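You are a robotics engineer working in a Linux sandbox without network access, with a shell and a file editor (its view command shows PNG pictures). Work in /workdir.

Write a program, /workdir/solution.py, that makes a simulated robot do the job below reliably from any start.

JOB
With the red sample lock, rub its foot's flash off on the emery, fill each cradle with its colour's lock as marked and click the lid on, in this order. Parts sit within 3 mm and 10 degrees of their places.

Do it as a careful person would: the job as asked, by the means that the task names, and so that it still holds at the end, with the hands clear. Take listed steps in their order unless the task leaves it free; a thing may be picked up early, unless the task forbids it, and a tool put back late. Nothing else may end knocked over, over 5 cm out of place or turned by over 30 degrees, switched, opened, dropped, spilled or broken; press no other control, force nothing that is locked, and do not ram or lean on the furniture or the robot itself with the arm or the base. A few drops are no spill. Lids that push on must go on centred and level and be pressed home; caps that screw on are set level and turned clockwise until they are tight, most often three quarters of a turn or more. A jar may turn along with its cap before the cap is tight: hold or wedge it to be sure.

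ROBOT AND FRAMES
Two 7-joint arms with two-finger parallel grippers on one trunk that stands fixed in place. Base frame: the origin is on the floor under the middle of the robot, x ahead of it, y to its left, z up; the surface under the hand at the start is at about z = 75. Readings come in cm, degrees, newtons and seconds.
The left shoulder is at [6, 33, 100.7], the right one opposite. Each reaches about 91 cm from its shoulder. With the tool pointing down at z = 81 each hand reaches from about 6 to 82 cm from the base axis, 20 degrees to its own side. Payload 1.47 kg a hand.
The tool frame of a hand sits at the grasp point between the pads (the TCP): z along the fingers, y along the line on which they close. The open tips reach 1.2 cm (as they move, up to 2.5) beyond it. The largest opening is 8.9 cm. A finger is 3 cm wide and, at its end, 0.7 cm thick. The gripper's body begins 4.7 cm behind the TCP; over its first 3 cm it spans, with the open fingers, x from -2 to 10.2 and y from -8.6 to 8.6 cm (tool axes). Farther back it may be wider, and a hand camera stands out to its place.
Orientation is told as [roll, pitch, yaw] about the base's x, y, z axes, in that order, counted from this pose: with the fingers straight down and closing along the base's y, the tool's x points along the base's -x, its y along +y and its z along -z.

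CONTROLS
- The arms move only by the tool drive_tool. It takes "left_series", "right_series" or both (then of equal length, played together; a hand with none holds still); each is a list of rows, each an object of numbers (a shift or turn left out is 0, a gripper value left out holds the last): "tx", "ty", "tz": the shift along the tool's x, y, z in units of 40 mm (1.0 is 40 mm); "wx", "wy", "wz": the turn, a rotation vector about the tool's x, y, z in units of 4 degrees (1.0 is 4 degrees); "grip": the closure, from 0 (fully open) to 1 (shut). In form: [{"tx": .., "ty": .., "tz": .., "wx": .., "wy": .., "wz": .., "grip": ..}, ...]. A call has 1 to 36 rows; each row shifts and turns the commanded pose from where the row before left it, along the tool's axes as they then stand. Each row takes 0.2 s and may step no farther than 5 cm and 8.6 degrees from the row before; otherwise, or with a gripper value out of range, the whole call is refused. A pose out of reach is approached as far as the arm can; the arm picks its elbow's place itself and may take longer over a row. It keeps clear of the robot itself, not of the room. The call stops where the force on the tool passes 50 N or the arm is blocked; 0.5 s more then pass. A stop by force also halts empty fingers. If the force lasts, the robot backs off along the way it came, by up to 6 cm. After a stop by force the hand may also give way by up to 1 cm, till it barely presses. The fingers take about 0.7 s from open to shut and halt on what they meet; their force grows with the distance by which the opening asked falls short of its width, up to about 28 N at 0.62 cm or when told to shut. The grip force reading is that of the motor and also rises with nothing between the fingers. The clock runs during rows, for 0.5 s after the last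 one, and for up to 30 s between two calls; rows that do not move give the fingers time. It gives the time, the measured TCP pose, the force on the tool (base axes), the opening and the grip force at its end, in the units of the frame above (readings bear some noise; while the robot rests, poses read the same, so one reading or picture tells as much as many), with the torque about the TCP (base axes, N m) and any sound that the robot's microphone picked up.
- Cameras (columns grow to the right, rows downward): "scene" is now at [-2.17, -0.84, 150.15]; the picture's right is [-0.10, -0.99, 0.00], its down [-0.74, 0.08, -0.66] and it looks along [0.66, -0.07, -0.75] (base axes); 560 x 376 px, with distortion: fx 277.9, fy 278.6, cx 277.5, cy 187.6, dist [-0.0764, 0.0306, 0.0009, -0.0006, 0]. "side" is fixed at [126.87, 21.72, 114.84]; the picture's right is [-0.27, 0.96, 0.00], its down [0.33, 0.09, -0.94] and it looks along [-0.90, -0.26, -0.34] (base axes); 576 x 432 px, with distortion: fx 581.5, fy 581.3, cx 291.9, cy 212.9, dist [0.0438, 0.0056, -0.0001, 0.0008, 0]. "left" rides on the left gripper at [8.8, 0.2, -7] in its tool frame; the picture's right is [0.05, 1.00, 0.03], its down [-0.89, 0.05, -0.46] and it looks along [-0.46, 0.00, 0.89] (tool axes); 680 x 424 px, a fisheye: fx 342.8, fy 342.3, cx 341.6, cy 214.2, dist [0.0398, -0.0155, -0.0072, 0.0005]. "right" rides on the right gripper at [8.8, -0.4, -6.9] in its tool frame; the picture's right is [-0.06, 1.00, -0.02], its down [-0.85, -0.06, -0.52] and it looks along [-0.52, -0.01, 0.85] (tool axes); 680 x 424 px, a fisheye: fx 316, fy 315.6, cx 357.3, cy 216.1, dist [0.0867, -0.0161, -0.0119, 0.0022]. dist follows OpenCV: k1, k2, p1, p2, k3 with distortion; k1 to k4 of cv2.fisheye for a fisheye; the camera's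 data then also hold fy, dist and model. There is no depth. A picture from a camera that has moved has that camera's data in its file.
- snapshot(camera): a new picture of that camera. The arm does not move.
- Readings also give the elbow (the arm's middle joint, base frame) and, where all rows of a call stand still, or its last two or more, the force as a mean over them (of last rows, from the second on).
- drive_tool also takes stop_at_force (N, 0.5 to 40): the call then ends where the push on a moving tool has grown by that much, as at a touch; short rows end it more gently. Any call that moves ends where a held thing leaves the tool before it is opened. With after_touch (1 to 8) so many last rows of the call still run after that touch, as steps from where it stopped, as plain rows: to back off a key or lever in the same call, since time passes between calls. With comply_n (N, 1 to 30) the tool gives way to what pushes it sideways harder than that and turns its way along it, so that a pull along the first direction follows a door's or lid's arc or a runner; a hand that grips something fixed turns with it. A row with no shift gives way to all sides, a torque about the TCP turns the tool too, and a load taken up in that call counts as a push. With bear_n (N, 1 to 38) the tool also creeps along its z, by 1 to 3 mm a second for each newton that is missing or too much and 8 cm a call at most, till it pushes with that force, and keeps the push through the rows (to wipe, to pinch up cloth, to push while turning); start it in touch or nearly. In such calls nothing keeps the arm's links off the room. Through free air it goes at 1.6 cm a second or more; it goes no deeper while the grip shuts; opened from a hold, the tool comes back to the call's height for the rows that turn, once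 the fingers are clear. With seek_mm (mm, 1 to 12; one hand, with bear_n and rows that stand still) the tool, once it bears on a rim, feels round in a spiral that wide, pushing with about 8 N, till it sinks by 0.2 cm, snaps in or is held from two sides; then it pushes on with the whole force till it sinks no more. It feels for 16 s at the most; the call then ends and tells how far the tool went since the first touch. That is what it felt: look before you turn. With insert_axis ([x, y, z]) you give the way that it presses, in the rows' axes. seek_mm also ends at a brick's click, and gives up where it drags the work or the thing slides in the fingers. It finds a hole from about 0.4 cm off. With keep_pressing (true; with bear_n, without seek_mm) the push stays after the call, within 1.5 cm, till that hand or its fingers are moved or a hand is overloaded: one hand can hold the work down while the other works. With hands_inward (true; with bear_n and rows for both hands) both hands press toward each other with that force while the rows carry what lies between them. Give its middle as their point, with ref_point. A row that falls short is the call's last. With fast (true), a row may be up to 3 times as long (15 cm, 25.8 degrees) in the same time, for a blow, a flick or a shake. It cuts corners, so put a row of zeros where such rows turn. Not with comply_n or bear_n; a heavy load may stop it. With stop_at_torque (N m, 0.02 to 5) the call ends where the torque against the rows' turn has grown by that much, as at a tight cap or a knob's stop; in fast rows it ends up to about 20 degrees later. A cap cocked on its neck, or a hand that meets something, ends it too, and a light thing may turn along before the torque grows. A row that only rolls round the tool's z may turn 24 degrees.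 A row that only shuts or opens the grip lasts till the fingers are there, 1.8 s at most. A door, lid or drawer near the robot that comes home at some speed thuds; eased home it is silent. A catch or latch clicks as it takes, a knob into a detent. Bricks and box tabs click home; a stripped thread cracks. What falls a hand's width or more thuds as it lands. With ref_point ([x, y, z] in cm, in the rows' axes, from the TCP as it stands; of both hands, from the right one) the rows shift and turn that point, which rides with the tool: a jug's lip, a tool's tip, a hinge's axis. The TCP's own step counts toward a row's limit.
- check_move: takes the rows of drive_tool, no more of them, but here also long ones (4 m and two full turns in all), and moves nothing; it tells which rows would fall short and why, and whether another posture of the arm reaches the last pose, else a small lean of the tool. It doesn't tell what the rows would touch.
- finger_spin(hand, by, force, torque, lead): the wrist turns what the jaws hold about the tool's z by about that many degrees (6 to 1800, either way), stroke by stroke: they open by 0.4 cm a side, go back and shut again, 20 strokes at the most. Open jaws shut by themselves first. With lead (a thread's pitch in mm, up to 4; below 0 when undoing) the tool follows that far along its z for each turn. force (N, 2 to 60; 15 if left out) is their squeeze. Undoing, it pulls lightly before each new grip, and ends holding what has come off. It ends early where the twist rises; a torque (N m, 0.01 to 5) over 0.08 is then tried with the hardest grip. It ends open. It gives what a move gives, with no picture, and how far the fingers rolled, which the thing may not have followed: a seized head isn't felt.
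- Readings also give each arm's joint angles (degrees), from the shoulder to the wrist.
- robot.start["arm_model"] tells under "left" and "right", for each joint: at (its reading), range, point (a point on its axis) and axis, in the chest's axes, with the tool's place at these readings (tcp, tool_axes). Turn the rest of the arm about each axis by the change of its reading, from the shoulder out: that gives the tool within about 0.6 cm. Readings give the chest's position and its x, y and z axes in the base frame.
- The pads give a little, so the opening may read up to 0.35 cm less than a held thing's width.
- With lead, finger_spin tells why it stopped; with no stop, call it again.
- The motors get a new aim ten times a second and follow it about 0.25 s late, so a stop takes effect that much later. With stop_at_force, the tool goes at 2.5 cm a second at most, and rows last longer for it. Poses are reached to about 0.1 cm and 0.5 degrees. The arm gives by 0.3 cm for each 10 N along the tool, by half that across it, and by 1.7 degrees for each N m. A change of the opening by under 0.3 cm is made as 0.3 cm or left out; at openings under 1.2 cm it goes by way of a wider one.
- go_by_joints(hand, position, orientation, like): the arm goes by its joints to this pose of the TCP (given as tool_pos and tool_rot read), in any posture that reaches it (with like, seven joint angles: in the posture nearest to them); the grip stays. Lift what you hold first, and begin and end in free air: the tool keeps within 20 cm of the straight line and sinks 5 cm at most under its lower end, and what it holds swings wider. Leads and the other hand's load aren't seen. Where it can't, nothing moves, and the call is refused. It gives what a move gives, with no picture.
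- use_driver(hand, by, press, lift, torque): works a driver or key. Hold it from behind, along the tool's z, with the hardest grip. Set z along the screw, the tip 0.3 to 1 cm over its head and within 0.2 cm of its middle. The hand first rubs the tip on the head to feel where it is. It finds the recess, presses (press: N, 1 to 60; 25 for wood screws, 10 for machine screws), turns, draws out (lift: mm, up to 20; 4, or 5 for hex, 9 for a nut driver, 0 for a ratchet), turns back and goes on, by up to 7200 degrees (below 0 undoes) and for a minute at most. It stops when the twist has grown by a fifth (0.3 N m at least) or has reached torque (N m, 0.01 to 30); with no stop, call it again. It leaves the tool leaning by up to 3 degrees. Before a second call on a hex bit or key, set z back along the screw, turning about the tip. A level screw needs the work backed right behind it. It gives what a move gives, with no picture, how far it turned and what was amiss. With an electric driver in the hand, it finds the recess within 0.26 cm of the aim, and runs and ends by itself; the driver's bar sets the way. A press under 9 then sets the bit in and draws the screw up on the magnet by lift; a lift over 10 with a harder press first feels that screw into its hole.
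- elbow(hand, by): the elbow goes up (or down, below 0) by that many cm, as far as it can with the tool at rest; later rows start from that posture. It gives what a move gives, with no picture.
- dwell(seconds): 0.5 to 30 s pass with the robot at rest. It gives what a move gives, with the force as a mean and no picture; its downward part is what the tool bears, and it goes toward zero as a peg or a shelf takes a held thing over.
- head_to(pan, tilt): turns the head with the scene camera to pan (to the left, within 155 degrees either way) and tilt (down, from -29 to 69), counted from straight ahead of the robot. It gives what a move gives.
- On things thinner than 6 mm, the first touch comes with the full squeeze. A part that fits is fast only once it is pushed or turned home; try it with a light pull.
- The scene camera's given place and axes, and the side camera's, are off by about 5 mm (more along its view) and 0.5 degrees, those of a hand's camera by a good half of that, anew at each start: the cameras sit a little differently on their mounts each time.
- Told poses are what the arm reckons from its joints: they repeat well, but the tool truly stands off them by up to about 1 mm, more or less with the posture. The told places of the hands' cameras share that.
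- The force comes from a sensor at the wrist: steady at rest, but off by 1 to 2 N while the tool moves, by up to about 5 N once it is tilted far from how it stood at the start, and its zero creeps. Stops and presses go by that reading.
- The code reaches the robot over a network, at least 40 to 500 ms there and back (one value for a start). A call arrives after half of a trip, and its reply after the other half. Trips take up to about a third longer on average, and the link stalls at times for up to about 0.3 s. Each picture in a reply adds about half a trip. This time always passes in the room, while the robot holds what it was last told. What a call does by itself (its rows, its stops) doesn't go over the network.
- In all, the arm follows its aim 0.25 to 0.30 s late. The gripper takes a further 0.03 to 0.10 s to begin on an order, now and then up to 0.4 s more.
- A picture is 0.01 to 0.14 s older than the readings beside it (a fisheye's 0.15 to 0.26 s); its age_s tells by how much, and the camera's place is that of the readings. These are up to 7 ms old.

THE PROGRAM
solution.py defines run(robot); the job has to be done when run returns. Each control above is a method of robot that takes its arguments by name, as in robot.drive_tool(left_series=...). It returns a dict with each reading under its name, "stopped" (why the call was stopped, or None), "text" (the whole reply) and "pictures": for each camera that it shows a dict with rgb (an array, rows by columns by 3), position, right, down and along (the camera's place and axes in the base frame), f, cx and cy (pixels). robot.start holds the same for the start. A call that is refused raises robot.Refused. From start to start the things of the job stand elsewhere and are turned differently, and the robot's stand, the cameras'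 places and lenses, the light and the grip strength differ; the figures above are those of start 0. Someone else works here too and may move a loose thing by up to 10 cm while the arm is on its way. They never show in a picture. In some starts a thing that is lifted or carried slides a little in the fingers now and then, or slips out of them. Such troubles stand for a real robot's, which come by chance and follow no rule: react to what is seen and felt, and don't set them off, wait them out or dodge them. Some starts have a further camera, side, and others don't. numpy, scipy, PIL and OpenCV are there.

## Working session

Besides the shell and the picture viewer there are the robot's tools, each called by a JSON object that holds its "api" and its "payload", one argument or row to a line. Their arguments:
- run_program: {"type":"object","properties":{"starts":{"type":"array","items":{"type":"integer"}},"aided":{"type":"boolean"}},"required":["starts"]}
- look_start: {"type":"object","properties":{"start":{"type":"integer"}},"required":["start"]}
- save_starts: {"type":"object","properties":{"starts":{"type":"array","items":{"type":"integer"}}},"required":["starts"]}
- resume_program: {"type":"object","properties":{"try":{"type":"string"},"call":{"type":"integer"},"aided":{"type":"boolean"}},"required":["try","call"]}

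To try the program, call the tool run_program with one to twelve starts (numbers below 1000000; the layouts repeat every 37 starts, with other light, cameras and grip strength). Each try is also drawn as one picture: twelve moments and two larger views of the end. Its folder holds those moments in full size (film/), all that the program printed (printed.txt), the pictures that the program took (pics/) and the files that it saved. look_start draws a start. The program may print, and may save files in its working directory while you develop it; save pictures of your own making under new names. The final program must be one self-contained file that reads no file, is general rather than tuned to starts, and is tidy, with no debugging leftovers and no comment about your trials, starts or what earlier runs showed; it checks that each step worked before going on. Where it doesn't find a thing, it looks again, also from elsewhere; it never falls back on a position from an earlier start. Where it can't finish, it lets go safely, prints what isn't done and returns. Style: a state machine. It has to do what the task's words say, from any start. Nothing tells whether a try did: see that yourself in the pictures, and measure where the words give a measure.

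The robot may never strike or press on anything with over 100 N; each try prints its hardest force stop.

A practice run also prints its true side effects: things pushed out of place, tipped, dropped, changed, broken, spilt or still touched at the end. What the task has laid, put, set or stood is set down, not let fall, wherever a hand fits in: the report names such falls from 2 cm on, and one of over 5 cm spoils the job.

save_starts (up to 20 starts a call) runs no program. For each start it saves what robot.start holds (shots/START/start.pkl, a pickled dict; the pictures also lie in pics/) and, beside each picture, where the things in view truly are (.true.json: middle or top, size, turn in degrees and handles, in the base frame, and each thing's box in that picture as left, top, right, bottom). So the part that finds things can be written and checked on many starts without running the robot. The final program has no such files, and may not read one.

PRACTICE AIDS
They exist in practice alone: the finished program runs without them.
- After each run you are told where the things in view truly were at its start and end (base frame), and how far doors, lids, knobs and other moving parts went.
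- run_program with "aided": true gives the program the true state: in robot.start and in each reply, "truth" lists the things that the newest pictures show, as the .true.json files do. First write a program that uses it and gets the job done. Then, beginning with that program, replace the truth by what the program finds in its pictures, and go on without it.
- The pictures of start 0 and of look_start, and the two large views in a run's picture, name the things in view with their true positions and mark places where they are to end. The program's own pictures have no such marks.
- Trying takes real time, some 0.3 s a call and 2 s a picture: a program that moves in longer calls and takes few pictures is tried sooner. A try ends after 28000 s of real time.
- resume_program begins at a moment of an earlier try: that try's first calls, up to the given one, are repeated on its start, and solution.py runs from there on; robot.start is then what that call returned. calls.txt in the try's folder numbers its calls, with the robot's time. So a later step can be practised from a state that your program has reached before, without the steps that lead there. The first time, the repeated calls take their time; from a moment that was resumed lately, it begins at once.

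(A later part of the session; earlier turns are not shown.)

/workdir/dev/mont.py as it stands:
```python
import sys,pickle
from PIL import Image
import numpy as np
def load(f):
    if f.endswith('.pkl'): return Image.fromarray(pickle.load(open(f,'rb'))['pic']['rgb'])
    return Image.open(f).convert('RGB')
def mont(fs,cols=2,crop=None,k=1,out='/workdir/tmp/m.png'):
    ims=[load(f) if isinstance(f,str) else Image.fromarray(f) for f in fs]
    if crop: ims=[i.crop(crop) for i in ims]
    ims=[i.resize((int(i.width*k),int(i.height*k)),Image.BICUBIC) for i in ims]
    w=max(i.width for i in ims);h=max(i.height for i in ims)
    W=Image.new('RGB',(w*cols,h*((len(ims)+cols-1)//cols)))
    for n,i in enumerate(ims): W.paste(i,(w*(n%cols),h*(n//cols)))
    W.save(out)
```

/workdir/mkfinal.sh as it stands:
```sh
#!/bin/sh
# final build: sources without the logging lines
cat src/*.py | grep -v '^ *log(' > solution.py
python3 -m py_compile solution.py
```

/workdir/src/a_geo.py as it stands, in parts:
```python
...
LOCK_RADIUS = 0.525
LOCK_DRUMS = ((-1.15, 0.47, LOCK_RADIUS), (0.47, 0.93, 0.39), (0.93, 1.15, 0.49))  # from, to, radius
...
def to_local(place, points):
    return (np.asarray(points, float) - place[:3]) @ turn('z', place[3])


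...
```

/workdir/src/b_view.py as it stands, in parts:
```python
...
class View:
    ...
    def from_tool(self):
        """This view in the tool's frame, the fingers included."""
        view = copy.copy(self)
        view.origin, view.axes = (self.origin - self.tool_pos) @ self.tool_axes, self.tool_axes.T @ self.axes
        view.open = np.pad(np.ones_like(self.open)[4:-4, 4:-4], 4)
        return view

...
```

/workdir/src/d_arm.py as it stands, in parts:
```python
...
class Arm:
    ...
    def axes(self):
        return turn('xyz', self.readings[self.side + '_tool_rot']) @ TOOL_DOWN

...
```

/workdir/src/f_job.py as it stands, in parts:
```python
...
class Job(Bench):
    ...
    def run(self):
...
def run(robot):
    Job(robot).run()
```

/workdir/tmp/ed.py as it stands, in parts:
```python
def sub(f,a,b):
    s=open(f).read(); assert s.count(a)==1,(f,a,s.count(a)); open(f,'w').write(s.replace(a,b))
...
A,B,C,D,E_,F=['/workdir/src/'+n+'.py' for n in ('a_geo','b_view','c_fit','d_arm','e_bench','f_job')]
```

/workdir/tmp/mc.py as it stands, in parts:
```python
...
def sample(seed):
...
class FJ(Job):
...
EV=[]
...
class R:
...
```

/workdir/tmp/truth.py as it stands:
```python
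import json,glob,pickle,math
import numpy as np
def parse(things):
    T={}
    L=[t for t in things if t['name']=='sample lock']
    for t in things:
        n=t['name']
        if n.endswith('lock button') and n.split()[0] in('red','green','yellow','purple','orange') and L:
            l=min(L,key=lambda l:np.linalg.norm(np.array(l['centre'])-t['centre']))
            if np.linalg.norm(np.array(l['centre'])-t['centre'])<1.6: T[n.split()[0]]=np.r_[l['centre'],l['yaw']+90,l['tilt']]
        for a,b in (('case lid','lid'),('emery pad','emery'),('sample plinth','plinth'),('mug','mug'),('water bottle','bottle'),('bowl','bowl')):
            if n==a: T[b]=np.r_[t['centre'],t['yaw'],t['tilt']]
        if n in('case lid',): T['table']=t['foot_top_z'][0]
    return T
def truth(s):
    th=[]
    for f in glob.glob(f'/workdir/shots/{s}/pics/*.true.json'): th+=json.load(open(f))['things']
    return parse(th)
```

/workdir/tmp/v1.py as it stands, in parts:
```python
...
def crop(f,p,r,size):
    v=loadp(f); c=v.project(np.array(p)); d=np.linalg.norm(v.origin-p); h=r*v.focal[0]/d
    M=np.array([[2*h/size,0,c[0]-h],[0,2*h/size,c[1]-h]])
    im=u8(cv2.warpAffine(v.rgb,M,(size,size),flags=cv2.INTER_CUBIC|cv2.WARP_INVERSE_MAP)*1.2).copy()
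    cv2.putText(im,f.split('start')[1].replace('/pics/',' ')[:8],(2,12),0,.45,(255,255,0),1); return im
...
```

View /workdir/runs/060_start243/film.png

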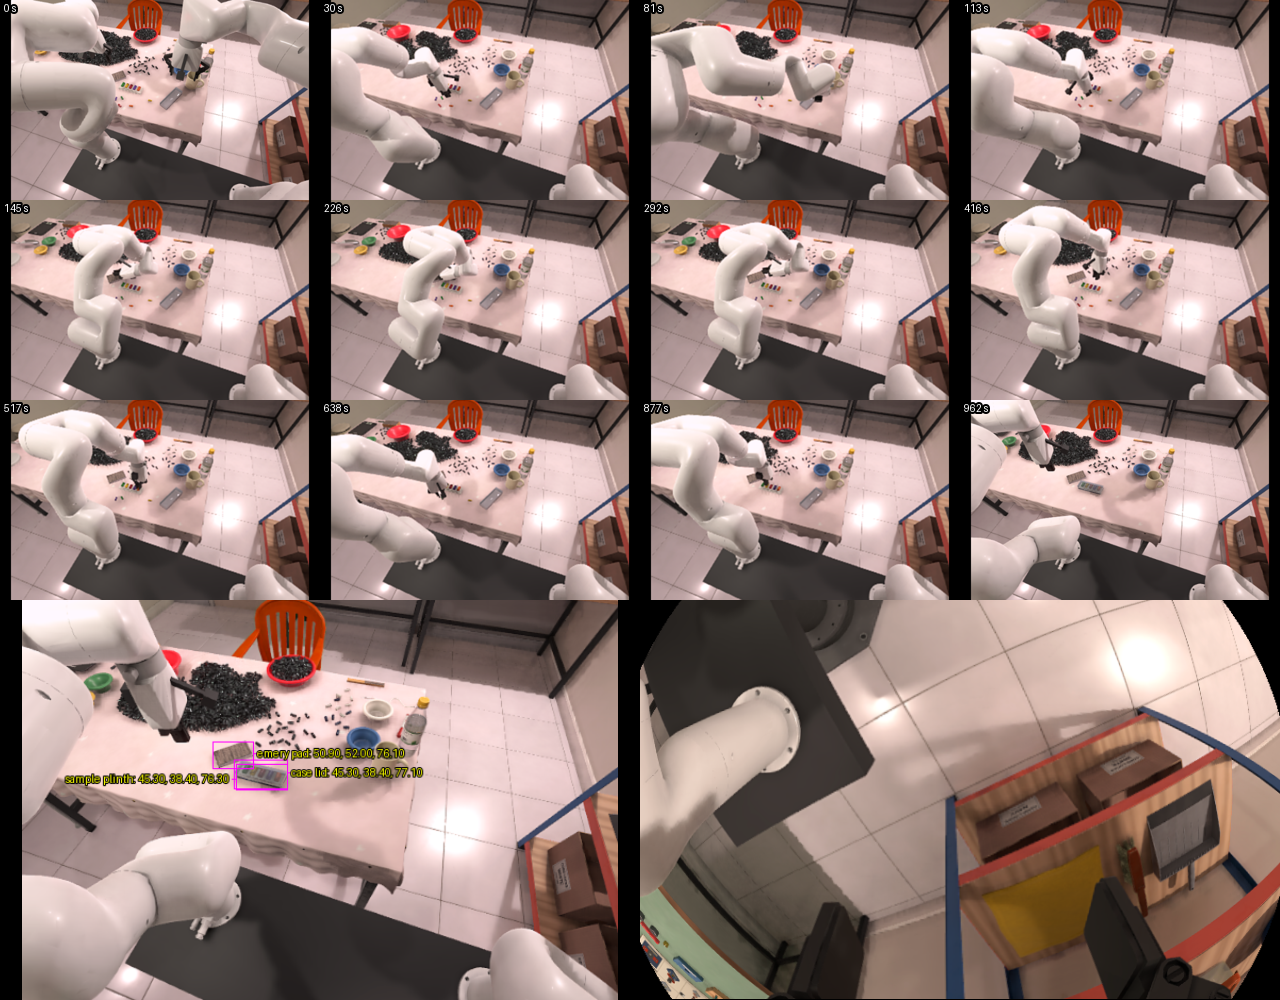

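```bash
cd /workdir && cat src/e_bench.py
```

```text
# ---------------------------------------------------------------- grasps
# A grasp is the tool's position and axes in the frame of the thing, and a cost.

def leaning_grasp(flip, tilt, corner_x, corner_z, width, cost, roll=0):
    """A grasp across the thing, given by where the fingertips' lowest corners are."""
    axes = downward(flip, tilt)
    offset = [corner_x, 0, corner_z] - axes @ [1.5 if tilt < 0 else -1.5, 0, tip_length(width)]
    pivot = UP * LOCK_RADIUS
    return turn('x', roll) @ (offset - pivot + UP * abs(roll) * 0.03) + pivot, turn('x', roll) @ axes, cost


def grasps_for(name):
    """A thing's grasps; the first one of a lock leaves its foot standing out, for rubbing."""
    if name == 'lid':
        grasps, width, depth, floor = [], SIZES['lid'][1], 1.6, 0.4
        variants = [(middle, 0, abs(middle) * 0.6) for middle in (0, -2, 2, -4, 4)]
    else:
        width, depth, floor = 2 * LOCK_RADIUS, 0.5, 0.0
        grasps = [leaning_grasp(180, -6, 2.38, floor, width, 9.0)]
        variants = [(-0.25, 0, 0.0), (-0.25, -7, 4.0), (-0.25, 7, 4.0)]
    for flip, tilt, (middle, roll, cost) in itertools.product((0, 180), (0, 12, -12, 22, -22, 32, 42, 52), variants):
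        slope = math.tan(math.radians(abs(tilt))) + 1e-9
        corner = (min(depth / slope, 3) - depth * slope) / 2 * (-1 if (tilt < 0) != (flip > 0) else 1)
        grasps.append(leaning_grasp(flip, tilt, middle + corner, floor, width, cost + (tilt / 25) ** 2, roll))
    return tuple(np.array(column) for column in zip(*grasps))


def pose_at(place, offsets, axes):
    return to_world(place, offsets), turn('z', place[3]) @ axes


# ---------------------------------------------------------------- the bench

class Bench:
    """What is known of the things on the table, and how the working arm moves among them."""

    def __init__(self, robot):
        readings = dict(robot.start)
        self.arms = {side: Arm(robot, side, readings) for side in ('left', 'right')}
        self.arm = None
        self.table = ROUGH_TABLE
        self.centre = None  # a point of the table amid the job's things
        self.places = {}  # of the things that lie or stand free on the table
        self.held = None  # the held thing's name, and the tool's position and axes in its frame
        self.worktop = None  # points that are known to be on the table
        self.setbacks = 0  # since the last step that was done

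    def room(self, arm, joints, width, ignore=()):
        """For each posture, how far each of the arm's balls is over whatever is under it."""
        middles, radii = arm.chain.balls(joints, width)
        ground = np.full(middles.shape[:2], self.table)
        for name, place in self.places.items():
            if name not in ignore:
                over = gap_to(name, place, middles) < 0.7 * radii + 1.2
                ground[over] = np.maximum(ground[over], place[2] + SIZES[name][2])
        return middles[..., 2] - radii - ground

    def rate(self, arm, positions, axes, width, margin, ignore=()):
        """The costs of poses: infinite where out of reach or too near something, and higher where
        the arm is cramped or comes low beyond the job's things, among whatever else stands there."""
        joints, reached = arm.chain.inverse(positions, axes)
        known = [footprint(name, place) for name, place in self.places.items()]
        known += [self.centre] + [each.chain.shoulder for each in self.arms.values()]
        walls = ConvexHull(np.vstack(known)[:, :2]).equations
        middles, radii = arm.chain.balls(joints, width)
        beyond = (middles[..., :2] @ walls[:, :2].T + walls[:, 2]).max(2) + radii
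        costs = np.maximum(beyond - 0.6 * (middles[..., 2] - self.table), 0).max(1) / 4
        slack = np.degrees(np.minimum(joints - arm.chain.low, arm.chain.high - joints))
        costs += np.maximum(1 - slack / 15, 0).sum(1)
        fits = self.room(arm, joints, width, ignore)[:, 6:].min(1) > margin
        return np.where(reached & fits, costs, np.inf), joints

    def travel(self, position, axes):
        """Go to a pose the way the joints would, but high enough to clear things and with a load kept low."""
        arm = self.arm
        goal = arm.chain.inverse(position[None], axes[None])[0][0]
        path = np.linspace(arm.joints, goal, math.ceil(np.degrees(np.abs(goal - arm.joints)).max() / 5) + 2)
        tcp, tool, _, _ = arm.chain.forward(path)
        tcp += np.linspace(arm.position - tcp[0], position - tcp[-1], len(path))
        lowest = fingertips(arm.width)
        if self.held:
            name, offset, grasp = self.held
            lowest = np.r_[lowest, (footprint(name, np.zeros(4)) - offset - UP * SAG * (name == 'lid')) @ grasp]
            level = Rotation.from_rotvec(np.cross(tool @ grasp[2], UP)).as_matrix() @ tool
            joints, reached = arm.chain.inverse(tcp, level)
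            if name == 'lid' and reached.all():
                path, tool = joints, level
        gaps = np.minimum(self.room(arm, path, arm.width).min(1) - 1,
                          (tool[:, 2] @ lowest.T).min(1) + tcp[:, 2] - self.table - HOVER)
        arm.follow([*zip(tcp - np.outer(gaps.clip(None, 5 if self.held else 0), UP), tool), (position, axes)])
        if not self.held and abs(arm.joints[2]) > 0.25 and \
                self.room(arm, np.linspace(arm.joints, goal, 9), arm.width).min() > 1.2:
            arm.jump(position, axes)

    def perch(self):
        """The pose, high over the work, by which the working arm comes and goes."""
        shoulder = self.arm.chain.shoulder
        bearing = heading(self.centre - shoulder)
        reach = np.clip(np.linalg.norm((self.centre - shoulder)[:2]), 42, 58)
        return to_world(np.r_[shoulder[:2], ROUGH_TABLE + 32, bearing], [reach, 0, 0]), downward(bearing + 180)

    def park(self, arm):
        outward = np.sign(arm.chain.shoulder[1])
        if arm is self.arm:
            self.travel(*self.perch())
        else:
            arm.move(np.maximum(arm.position, [-np.inf, -np.inf, ROUGH_TABLE + 32]))
        arm.jump(np.array([30, 45 * outward, ROUGH_TABLE + 32]), downward(110 * outward))
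        self.arm = None

    def use(self, arm):
        """Make this the working arm; the other one waits out of its way."""
        if self.arm is not arm:
            if self.arm:
                self.park(self.arm)
            self.arm = arm
            arm.open_to(NARROW)
            arm.jump(*self.perch())
        self.calibrate()

    def calibrate(self):
        """Find how the working hand's camera sits, from its pictures of the fingers over the cloth."""
        arm, yaws, fits = self.arm, [None, 90, -90, 180, 45, -45], []
        while not arm.calibrated:
            self.travel(*self.view_pose(arm, self.centre[None], 16, -UP, yaws.pop(0))[:2])
            views = [arm.look()]
            arm.open_to(8.89)
            views.append(arm.look())
            arm.open_to(NARROW)
            fits.append(fit_camera(views))
            error, support = max(fits, key=lambda fit: fit[1])
            log('calib', arm.side, *fits[-1])
            if support > 0.5 or not yaws:
                arm.camera_error, arm.calibrated = error * (support > 0.25), True

    def hand_over(self, plan):
        """The pose that `plan` gives for the working arm; the other arm takes over where it does far better."""
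        position, axes, cost = plan(self.arm)
        for other in self.arms.values():
            if other is not self.arm and cost > 15 and plan(other)[2] + 15 < cost:
                log('handover', other.side, cost, plan(other)[2])
                self.use(other)
                return plan(other)[:2]
        if cost == np.inf:
            raise Setback('neither arm reaches there')
        return position, axes

    def view_pose(self, arm, points, distance, sight, yaw):
        """The best pose for a picture of these points, looking along `sight` if the arm can; and its cost."""
        last, camera = arm.last_view, arm.last_view.from_tool()
        yaws, tilts, ups, rights = np.transpose(list(itertools.product(
            range(-180, 180, 15), (-20, 0, 20), (22, 12, 2), (-25, 0, 25))))
        axes = turn('z', yaws[:, None]) @ TOOL_DOWN @ turn('y', tilts[:, None])
        sights = (axes @ camera.axes @ turn('xy', np.c_[ups, rights]))[..., 2]
        over_tips = (axes @ (camera.origin - box((-1.5, 1.5), [0], [2.5])).T)[:, 2].max(1)
        target = points.mean(0)
        distances = np.maximum(distance, (self.table + HOVER + over_tips - target[2]) / -sights[:, 2])
        positions = target - sights * distances[:, None] - axes @ camera.origin
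        shown = last.shows(last.project((points - positions[:, None]) @ axes @ last.tool_axes.T + last.tool_pos))
        costs, joints = self.rate(arm, positions, axes, NARROW, 1.5)
        costs += np.degrees(np.arccos(np.clip(sights @ sight, -1, 1))) / 10 + distances / 3 + np.abs(rights) / 50
        costs += 25 * (1 - shown.mean(1))
        costs += np.abs(joints - arm.joints).max(1) / 2 if yaw is None else np.abs(wrap(yaws - yaw)) / 15
        best = costs.argmin()
        return positions[best], axes[best], costs[best]

    def look_at(self, points, distance, sight=-UP, yaw=None):
        self.arm.open_to(NARROW)
        self.travel(*self.hand_over(lambda arm: self.view_pose(arm, points, distance, sight, yaw)))
        return self.arm.look()

    def grasp_costs(self, arm, name, place, on=None):
        """The cost of each of a thing's grasps, were it at this place (and on that other thing)."""
        offsets, axes, _ = grasps_for(name)
        width = WIDE if name == 'lid' else NARROW
        positions, axes = pose_at(place, offsets, axes)
        costs, joints = self.rate(arm, positions, axes, width, 0.5, (name,))
        costs[~arm.chain.inverse(positions + UP * HOVER, axes)[1]] = np.inf
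        tips = arm.chain.balls(joints, width)[0][:, :6]
        for other, there in self.places.items():
            if other not in (name, on):
                costs += 25 * np.maximum(0.4 - gap_to(other, there, tips).min(1), 0)
        return costs

    def free_places(self, name):
        """Places on the worktop to set a thing down on, as handy as may be for either arm or both."""
        worktop = self.worktop
        walls = ConvexHull(worktop[:, :2]).equations
        spots = box(*[np.arange(worktop[:, k].min(), worktop[:, k].max()) for k in (0, 1)], [self.table])
        free = (spots[:, :2] @ walls[:, :2].T + walls[:, 2]).max(1) < -SIZES[name][1]
        for other, place in self.places.items():
            if other != name:
                free &= gap_to(other, place, spots) > SIZES[name][0] / 2 + 2.5
        if not free.any():
            return []
        left, right = (np.linalg.norm(spots[free] - arm.chain.shoulder, axis=1) for arm in self.arms.values())
        picks = {np.abs(reach - 55).argmin() for reach in (left, right, np.maximum(left, right))}
        return [np.r_[spots[free][pick], yaw] for pick in picks for yaw in range(0, 360, 30)]

    def route(self, name, goal_costs):
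        """The arm and grasp with which to take a thing, and the place where it has to be set down
        and taken anew (None if one grasp serves both ends). `goal_costs` rates an arm's grasps at the goal."""
        arms, own = list(self.arms.values()), grasps_for(name)[2]
        own = own + np.random.default_rng(self.setbacks).random(len(own)) * self.setbacks  # another way each time
        here = np.array([self.grasp_costs(arm, name, self.places[name]) + own + 1.5 * (arm is not self.arm)
                         for arm in arms])
        goal = np.array([goal_costs(arm) for arm in arms])
        options = [(here + goal, None)]
        if (here + goal).min() > here.min() + (goal + own).min() + 4:
            for place in self.free_places(name):
                between = np.array([self.grasp_costs(arm, name, place) for arm in arms])
                options.append((here + between + (between + goal + own).min() + 4, place))
        costs, place = min(options, key=lambda option: option[0].min())
        if costs.min() == np.inf:
            raise Setback(f'no way to carry the {name}')
        side, grasp = np.unravel_index(costs.argmin(), costs.shape)
        return arms[side], grasp, place

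    def carry(self, place, height):
        """Bring the held thing over a place."""
        position, axes = pose_at(place, *self.held[1:])
        self.travel(position + UP * height, axes)
        self.check_hold()

    def holding(self):
        return self.held and -0.35 < self.arm.width - 1.03 * SIZES[self.held[0]][1] < 0.1

    def check_hold(self):
        if not self.holding():
            raise Setback(f'the {self.held[0]} is not in the hand')

    def held_place(self):
        _, offset, grasp = self.held
        axes = self.arm.axes @ grasp.T
        return np.r_[self.arm.position - axes @ offset, heading(axes[:, 0])]

    def hover(self, name, place, offset, axes):
        self.arm.open_to(WIDE if name == 'lid' else NARROW)
        self.travel(*pose_at(place, offset + UP * HOVER, axes))

    def grip(self, name, place, offset, axes):
        """From the hover, come down round a thing and shut the fingers on it."""
        arm = self.arm
        if name == 'lid':
            arm.approach(*pose_at(place, offset, axes))
        else:
            arm.approach(*pose_at(place, offset + UP * 0.4, axes))
            arm.touch(0.8)
            log('ground', arm.position[2] - place[2] - offset[2])
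            if arm.position[2] - place[2] - offset[2] > 0.3:
                raise Setback(f'the fingers do not get down beside the {name}')
        arm.drive([{'grip': 1.0}])
        self.held = name, offset + [to_local(place, arm.position)[0] - offset[0], 0, 0], axes
        if not self.holding():
            self.let_go()
            raise Setback(f'the fingers did not shut on the {name}')
        self.places.pop(name, None)

    def lower(self, place, gap):
        """Lower the held thing from `gap` over a place until it touches; gives how high over it that was."""
        position, axes = pose_at(place, *self.held[1:])
        self.arm.approach(position + UP * gap, axes)
        self.arm.touch(gap + 0.4)
        self.check_hold()
        return self.arm.position[2] - position[2]

    def let_go(self):
        self.arm.open_to(WIDE if self.held[0] == 'lid' else NARROW - 0.2)
        self.held = None
        self.arm.rise(HOVER)

    def set_down(self, place):
        self.carry(place, HOVER)
        self.lower(place, SIZES[self.held[0]][2])
        self.places[self.held[0]] = place
        self.let_go()
```

```bash
cd /workdir && grep -n "def flash_left" -A28 src/c_fit.py; python3 - <<'EOF'
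from PIL import Image
a=Image.open('/workdir/runs/060_start243/pics/129_left.png');b=Image.open('/workdir/runs/060_start243/pics/190_left.png')
m=Image.new('RGB',(1360,424));m.paste(a,(0,0));m.paste(b,(680,0));m.save('/workdir/tmp/m.png')
EOF
```

```text
(no output)
```

View /workdir/tmp/m.png

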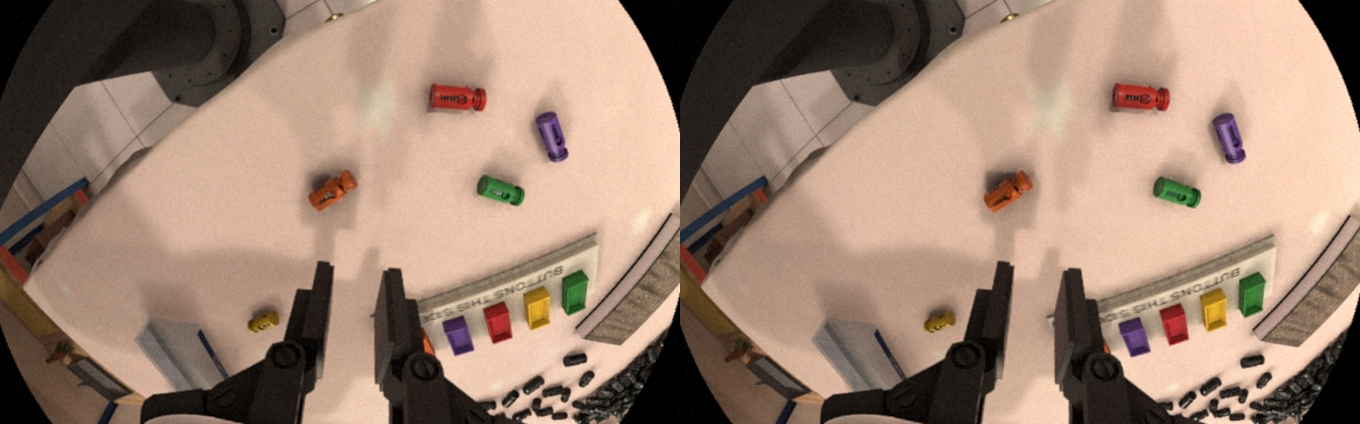

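```bash
cd /workdir && grep -n "def flash_left" -A22 src/*.py; cat tmp/mc.py; cat tmp/lib.py; cat tmp/ed.py
```

```text
src/b_view.py:265:def flash_left(view, place):
src/b_view.py-266-    """How far the flash's pale nub and ring stand out on the red lock's foot, seen from behind.
src/b_view.py-267-    Both are narrow, unlike a lamp's sheen."""
src/b_view.py-268-    foot = LOCK_DRUMS[0][0]
src/b_view.py-269-    arc = turn('x', np.arange(-60, 61, 6)[:, None])[:, :, 2]
src/b_view.py-270-    over_rim = np.arange(-0.3, 0.26, 0.025)
src/b_view.py-271-    rim = arc[:, None] * (LOCK_RADIUS + np.minimum(over_rim, 0))[:, None]
src/b_view.py-272-    rim[..., 0] = foot + np.maximum(over_rim, 0)
src/b_view.py-273-    ys, zs = np.meshgrid(np.arange(-0.3, 0.31, 0.025), np.arange(-0.2, 0.21, 0.025))
src/b_view.py-274-    ridges = []
src/b_view.py-275-    for points, weight in ((rim, 0.6), (np.dstack([np.full_like(ys, foot), ys, zs]), 1.0)):
src/b_view.py-276-        rgb, _ = view.sample(to_world(place, points + UP * LOCK_RADIUS))
src/b_view.py-277-        pale = ndimage.gaussian_filter(rgb[..., 1], (1.5, 1.2)) / np.median(rgb[:, -1, 0])
src/b_view.py-278-        ridge = pale[:, 6:-6] - np.maximum(pale[:, :-12], pale[:, 12:])
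src/b_view.py-279-        ridges.append(weight * np.percentile(ridge.max(1), 75))
src/b_view.py-280-    return max(ridges)
src/b_view.py-281-
src/b_view.py-282-
import os; os.environ['OMP_NUM_THREADS']='1'; os.environ['OPENBLAS_NUM_THREADS']='1'
exec(open('/workdir/tmp/lib.py').read())
import io,contextlib
L=pickle.load(open('/workdir/tmp/layouts.pkl','rb'))
for k in (34,35): L[k]['plinth'][3]+=180
KEY=('plinth','emery','lid','red')
def align(P,M):
    a=np.array([P[n][:2] for n in KEY]); b=M; ca,cb=a.mean(0),b.mean(0)
    A_,B_=(a-ca)@[1,1j],(b-cb)@[1,1j]; th=np.degrees(np.angle((A_*B_.conj()).sum()))
    return np.r_[ca-turn('z',th)[:2,:2]@cb,0,th]
M=np.array([L[0][n][:2] for n in KEY]); M-=M.mean(0)
for _ in range(3):
    FR={k:align(P,M) for k,P in L.items()}
    M=np.mean([[to_local(FR[k],P[n][:3])[:2] for n in KEY] for k,P in L.items()],0)
LOC={k:{n:np.r_[to_local(FR[k],p[:3]),p[3]-FR[k][3]] for n,p in P.items()} for k,P in L.items()}
def sample(seed):
    if seed<37: 
        P={n:np.r_[p[:2],75.5,p[3]] for n,p in L[seed].items() if n in SIZES}
        for n,t in truth(seed).items():
            if n in HUES: P[n][3]=t[3]
        return P
    g=np.random.default_rng(seed); fr=FR[g.integers(37)]+g.normal(0,1,4)*[1.5,2,0,4]; P={}; z=75+g.uniform(-1,1)
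    for n in SIZES:
        while True:
            p=LOC[g.integers(37)][n]+g.normal(0,1,4)*[1,1,0,10]
            if n in ('lid',) or (n in HUES and n!='red'): p[3]=g.uniform(0,360)
            if n=='red': p[3]=wrap(p[3]-RY,180)+RY
            if n=='lid' and g.random()<.3: p[:2]+=g.uniform(-7,7,2)
            q=np.r_[to_world(fr,p[:3])[:2],z,p[3]+fr[3]]
            if all(gap_to(o,r,footprint(n,q,9)).min()>1.5 for o,r in P.items()): P[n]=q; break
    return P
RY=np.median([wrap(truth(k)['red'][3]-FR[k][3]) for k in L if 'red' in truth(k)])
class FA(Arm):
    def set(s,p,a):
        s.readings[s.side+'_tool_pos']=np.array(p); s.readings[s.side+'_tool_rot']=Rotation.from_matrix(a@TOOL_DOWN).as_euler('xyz',degrees=True)
        s.readings[s.side+'_joint angles']=np.degrees(s.chain.inverse(np.array(p)[None],a[None])[0][0])
    def follow(s,poses,step=0): s.set(*poses[-1])
    def jump(s,p,a): s.set(p,a)
    def rise(s,h): s.set(s.position+UP*h,s.axes)
    def approach(s,p,a): s.set(p,a)
    def touch(s,d,f=0): s.set(s.position-UP*{.8:.4,1.4:.8,2.9:2}.get(d,d-.4),s.axes); return True
    def bear(s,*a,**k): s.sounds.append('snap')
    def open_to(s,w): s.readings[s.side+'_width']=w
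    def drive(s,rows,**k): s.readings[s.side+'_width']=5.5 if s.width>5 else 1.0
    def look(s): return s.last_view
Arm=FA
held_shift=flash_left=slot_offset=lambda *a:0
fit_shape=lambda v,sh,p,*a,**k:(p,1)
fit_camera=lambda v:(np.zeros(6),1)
find_neck=lambda v,p:(1,0)
class FJ(Job):
    def spot(s,v,n,g): return s.places.get(n,s.T[n])
    def refine(s,v,n,r): return r
    def read_plinth(s): s.locate('plinth'); s.order=list(np.random.default_rng(s.seed).permutation(list(HUES))); s.table=s.T['plinth'][2]
    def find_locks(s):
        list(itertools.islice(s.wide_looks((s.centre+s.places['plinth'][:3])/2),2)); s.places.update(s.T)
EV=[]
def log(*a):
    if a[0]=='handover' or (a[0]=='route' and a[4] is not None): EV.append('%s:%s'%(a[0][0],a[1]))
class R:
    class Refused(Exception): pass
    def snapshot(s,camera): return s.start
def one(seed):
    global spot_work
    r=R(); r.start=pickle.load(open(f'/workdir/shots/{seed%37}/start.pkl','rb')); j=FJ(r); j.seed=seed; j.T=sample(seed); T0=copy.deepcopy(j.T)
    spot_work=lambda p:np.r_[j.T['plinth'][:2],75]
    EV.clear(); o=io.StringIO()
    with contextlib.redirect_stdout(o): j.run()
    t=o.getvalue().splitlines()
    return seed,list(EV),t,T0
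if __name__=='__main__' and len(sys.argv)>2:
    from multiprocessing import Pool
    bad=0;n=0;ho=0;so=0
    with Pool(os.cpu_count() if os.cpu_count()<9 else 8) as p:
        for seed,ev,t,T in p.imap(one,range(int(sys.argv[1]),int(sys.argv[2]))):
            n+=1; ho+=any(e[0]=='h' for e in ev); so+=any(e[0]=='r' for e in ev)
            if t or (ev and seed<37): print(seed,ev,t[:1],t[-1:] and t[-1][:40],*[f"{n}{np.round(T[n][[0,1,3]]).astype(int)}" for n in KEY if t],flush=True)
            bad+=any('Not done' in x for x in t)
    print('bad',bad,'of',n,'handover',ho,'stopover',so)
import sys,glob,pickle,time; sys.path[:0]=['/workdir/dev','/workdir/tmp']
for f in sorted(glob.glob('/workdir/src/*.py')): exec(compile(open(f).read(),f,'exec'))
from truth import *
from mont import *
np.set_printoptions(suppress=True,linewidth=170,precision=2)
def loadv(f):
    d=pickle.load(open(f,'rb')); return View(d['pic'],d['pos'],d['axes'],d['width']).corrected(d.get('err',np.zeros(6))),d
def tablez(T):
    for k in T:
        if k in HUES: return T[k][2]-.53
    return T.get('table',75)
def u8(x): return np.clip(x*200,0,255).astype(np.uint8)
def log(*a): pass
def sub(f,a,b):
    s=open(f).read(); assert s.count(a)==1,(f,a,s.count(a)); open(f,'w').write(s.replace(a,b))
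def between(f,a,b,new):
    s=open(f).read(); i=s.index(a); j=s.index(b,i) if b else len(s); open(f,'w').write(s[:i]+new+s[j:])
A,B,C,D,E_,F=['/workdir/src/'+n+'.py' for n in ('a_geo','b_view','c_fit','d_arm','e_bench','f_job')]
```

```bash
cd /workdir && sed -i 's/{.8:.4,1.4:.8,2.9:2}.get(d,d-.4)/(d-.9 if d>2.85 and getattr(s,"width",1)<.1 else {.8:.4,1.4:.8}.get(d,d-.4))/' tmp/mc.py && cat > tmp/mc2.py <<'EOF'
import sys
a=sys.argv[1:]; sys.argv=sys.argv[:1]
exec(open('/workdir/tmp/mc.py').read())
def two(seed):
    global spot_work, flash_left
    r=R(); r.start=pickle.load(open(f'/workdir/shots/{seed%37}/start.pkl','rb')); j=FJ(r); j.seed=seed; j.T=sample(seed)
    spot_work=lambda p:np.r_[j.T['plinth'][:2],75]
    eyes=[]
    def fl(v,place):
        arm=j.arm; e=to_local(place,arm.position+arm.axes@arm.last_view.from_tool().origin)-[LOCK_DRUMS[0][0],0,LOCK_RADIUS]
        eyes.append((arm.side,round(np.degrees(np.arccos(-e[0]/np.linalg.norm(e)))),round(np.linalg.norm(e),1),np.round(place).tolist())); return 0
    flash_left=fl; j.review=lambda:None
    EV.clear(); o=io.StringIO()
    with contextlib.redirect_stdout(o): j.run()
    return seed,eyes,list(EV),o.getvalue()[:80]
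if __name__=='__main__':
    from multiprocessing import Pool
    an=[]
    with Pool(8) as p:
        for seed,eyes,ev,t in p.imap(two,range(int(a[0]),int(a[1]))):
            if eyes: an.append(eyes[-1][1:3])
            if t or (eyes and (eyes[-1][1]>int(a[2]) or eyes[-1][2]>17)): print(seed,eyes[-1:],ev,t,flush=True)
    print(np.percentile(an,[0,25,50,75,90,97,100],axis=0))
EOF
nproc; time python3 tmp/mc2.py 0 37 0
```

```text
2
0 [('left', 69, np.float64(13.9), [73.0, 15.0, 76.0, -147.0])] [] 
1 [('left', 52, np.float64(12.4), [55.0, 50.0, 76.0, 90.0])] ['r:red'] 
2 [('left', 59, np.float64(11.4), [68.0, 13.0, 76.0, -168.0])] [] 
3 [('left', 43, np.float64(14.4), [69.0, 13.0, 76.0, 29.0])] [] 
4 [('left', 42, np.float64(13.9), [55.0, 46.0, 76.0, 35.0])] [] 
5 [('left', 51, np.float64(12.4), [35.0, 54.0, 76.0, 48.0])] [] 
6 [('left', 54, np.float64(11.8), [38.0, 38.0, 76.0, 47.0])] [] 
7 [('left', 44, np.float64(13.7), [41.0, 56.0, 76.0, 88.0])] [] 
8 [('left', 67, np.float64(14.0), [70.0, 7.0, 76.0, -164.0])] [] 
9 [('left', 54, np.float64(12.2), [57.0, 46.0, 76.0, 20.0])] [] 
10 [('left', 47, np.float64(12.8), [66.0, 17.0, 76.0, 47.0])] [] 
11 [('left', 49, np.float64(13.1), [72.0, 24.0, 76.0, 32.0])] [] 
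12 [('left', 52, np.float64(12.4), [60.0, 11.0, 76.0, 17.0])] [] 
13 [('left', 43, np.float64(14.2), [71.0, 23.0, 76.0, 30.0])] [] 
14 [('left', 65, np.float64(11.5), [70.0, 7.0, 76.0, -139.0])] [] 
15 [('left', 56, np.float64(11.3), [34.0, 52.0, 76.0, 30.0])] [] 
16 [('left', 42, np.float64(13.9), [43.0, 34.0, 76.0, 72.0])] [] 
17 [('left', 52, np.float64(12.4), [38.0, 58.0, 76.0, 60.0])] [] 
18 [('left', 55, np.float64(12.1), [64.0, 23.0, 76.0, -8.0])] [] 
19 [('left', 48, np.float64(12.9), [66.0, 3.0, 76.0, 14.0])] [] 
20 [('left', 51, np.float64(12.5), [65.0, 16.0, 76.0, 11.0])] [] 
21 [('left', 69, np.float64(13.4), [31.0, 39.0, 76.0, 64.0])] [] 
22 [('left', 53, np.float64(11.8), [42.0, 39.0, 76.0, 75.0])] [] 
23 [('left', 48, np.float64(13.0), [73.0, 23.0, 76.0, 48.0])] [] 
24 [('right', 49, np.float64(12.6), [53.0, -21.0, 76.0, 0.0])] ['r:red'] 
25 [('right', 47, np.float64(12.8), [53.0, -19.0, 76.0, 90.0])] ['h:right', 'r:red'] 
26 [('left', 51, np.float64(12.2), [64.0, 4.0, 76.0, 4.0])] [] 
27 [('left', 48, np.float64(13.2), [60.0, 13.0, 76.0, 20.0])] [] 
28 [('left', 43, np.float64(14.2), [51.0, -13.0, 76.0, 30.0])] ['r:red'] 
29 [('left', 50, np.float64(12.5), [37.0, 49.0, 76.0, 35.0])] [] 
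30 [('left', 42, np.float64(14.2), [40.0, 53.0, 76.0, 89.0])] [] 
31 [('left', 54, np.float64(11.8), [68.0, 23.0, 76.0, -8.0])] [] 
32 [('left', 46, np.float64(13.2), [61.0, 28.0, 76.0, 53.0])] [] 
33 [('left', 43, np.float64(14.2), [69.0, 8.0, 76.0, 45.0])] [] 
34 [('left', 52, np.float64(16.2), [69.0, 5.0, 76.0, -152.0])] [] 
35 [('left', 45, np.float64(13.6), [70.0, 24.0, 76.0, 21.0])] [] 
36 [('left', 47, np.float64(13.4), [66.0, 15.0, 76.0, 50.0])] [] 
[[42.   11.3 ]
 [46.   12.4 ]
 [50.   12.9 ]
 [54.   13.9 ]
 [61.4  14.2 ]
 [68.84 14.38]
 [69.   16.2 ]]
real	1m30.808s
user	2m19.269s
sys	0m0.736s
```

```bash
cd /workdir && cp solution.py tmp/solution_f4cb.py && rm -rf src_bak_0100 && cp -r src src_bak_0100 && python3 - <<'EOF'
exec(open('tmp/ed.py').read())
sub(E_,"""        costs += np.degrees(np.arccos(np.clip(sights @ sight, -1, 1))) / 10 + distances / 3 + np.abs(rights) / 50
        costs += 25 * (1 - shown.mean(1))
""","""        askew = np.degrees(np.arccos(np.clip(sights @ sight, -1, 1)))
        costs += askew / 10 + distances / 3 + np.abs(rights) / 50 + 25 * (1 - shown.mean(1))
        if sight[2] > -1:  # a slanting look is for a face that can't be seen from above
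            costs += np.maximum(askew - 18, 0)
""")
EOF
sed -i 's/Pool(8)/Pool(2)/' tmp/mc2.py; time python3 tmp/mc2.py 0 120 56
```

```text
0 [('left', 60, np.float64(15.0), [73.0, 15.0, 76.0, -147.0])] [] 
2 [('left', 59, np.float64(11.4), [68.0, 13.0, 76.0, -168.0])] [] 
14 [('left', 61, np.float64(14.9), [70.0, 7.0, 76.0, -139.0])] [] 
21 [('left', 57, np.float64(15.1), [31.0, 39.0, 76.0, 64.0])] [] 
48 [('left', 61, np.float64(11.4), [45.0, 43.0, 76.0, 33.0])] [] 
94 [('left', 61, np.float64(11.4), [37.0, 48.0, 75.0, 48.0])] [] 
114 [('left', 60, np.float64(14.7), [31.0, 48.0, 75.0, 37.0])] [] 
119 [('left', 57, np.float64(11.5), [37.0, 47.0, 74.0, 44.0])] [] 
[[41.   11.3 ]
 [45.   12.5 ]
 [48.   13.05]
 [51.25 13.7 ]
 [54.1  14.3 ]
 [60.   14.94]
 [61.   16.2 ]]
real	4m46.085s
user	7m8.510s
sys	0m0.580s
```

```bash
cd /workdir && ./mkfinal.sh && md5sum solution.py && python3 - <<'EOF'
from PIL import Image
m=Image.new('RGB',(1500,400))
for i,(n,c) in enumerate((('129',(450,98)),('190',(455,98)))):
    a=Image.open(f'/workdir/runs/060_start243/pics/{n}_left.png').crop((c[0]-35,c[1]-20,c[0]+40,c[1]+20)).resize((750,400),Image.BICUBIC); m.paste(a,(750*i,0))
m.save('/workdir/tmp/m.png')
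EOF
```

```text
7604727065cb85ddb99fc2dc7d73360a  solution.py
```

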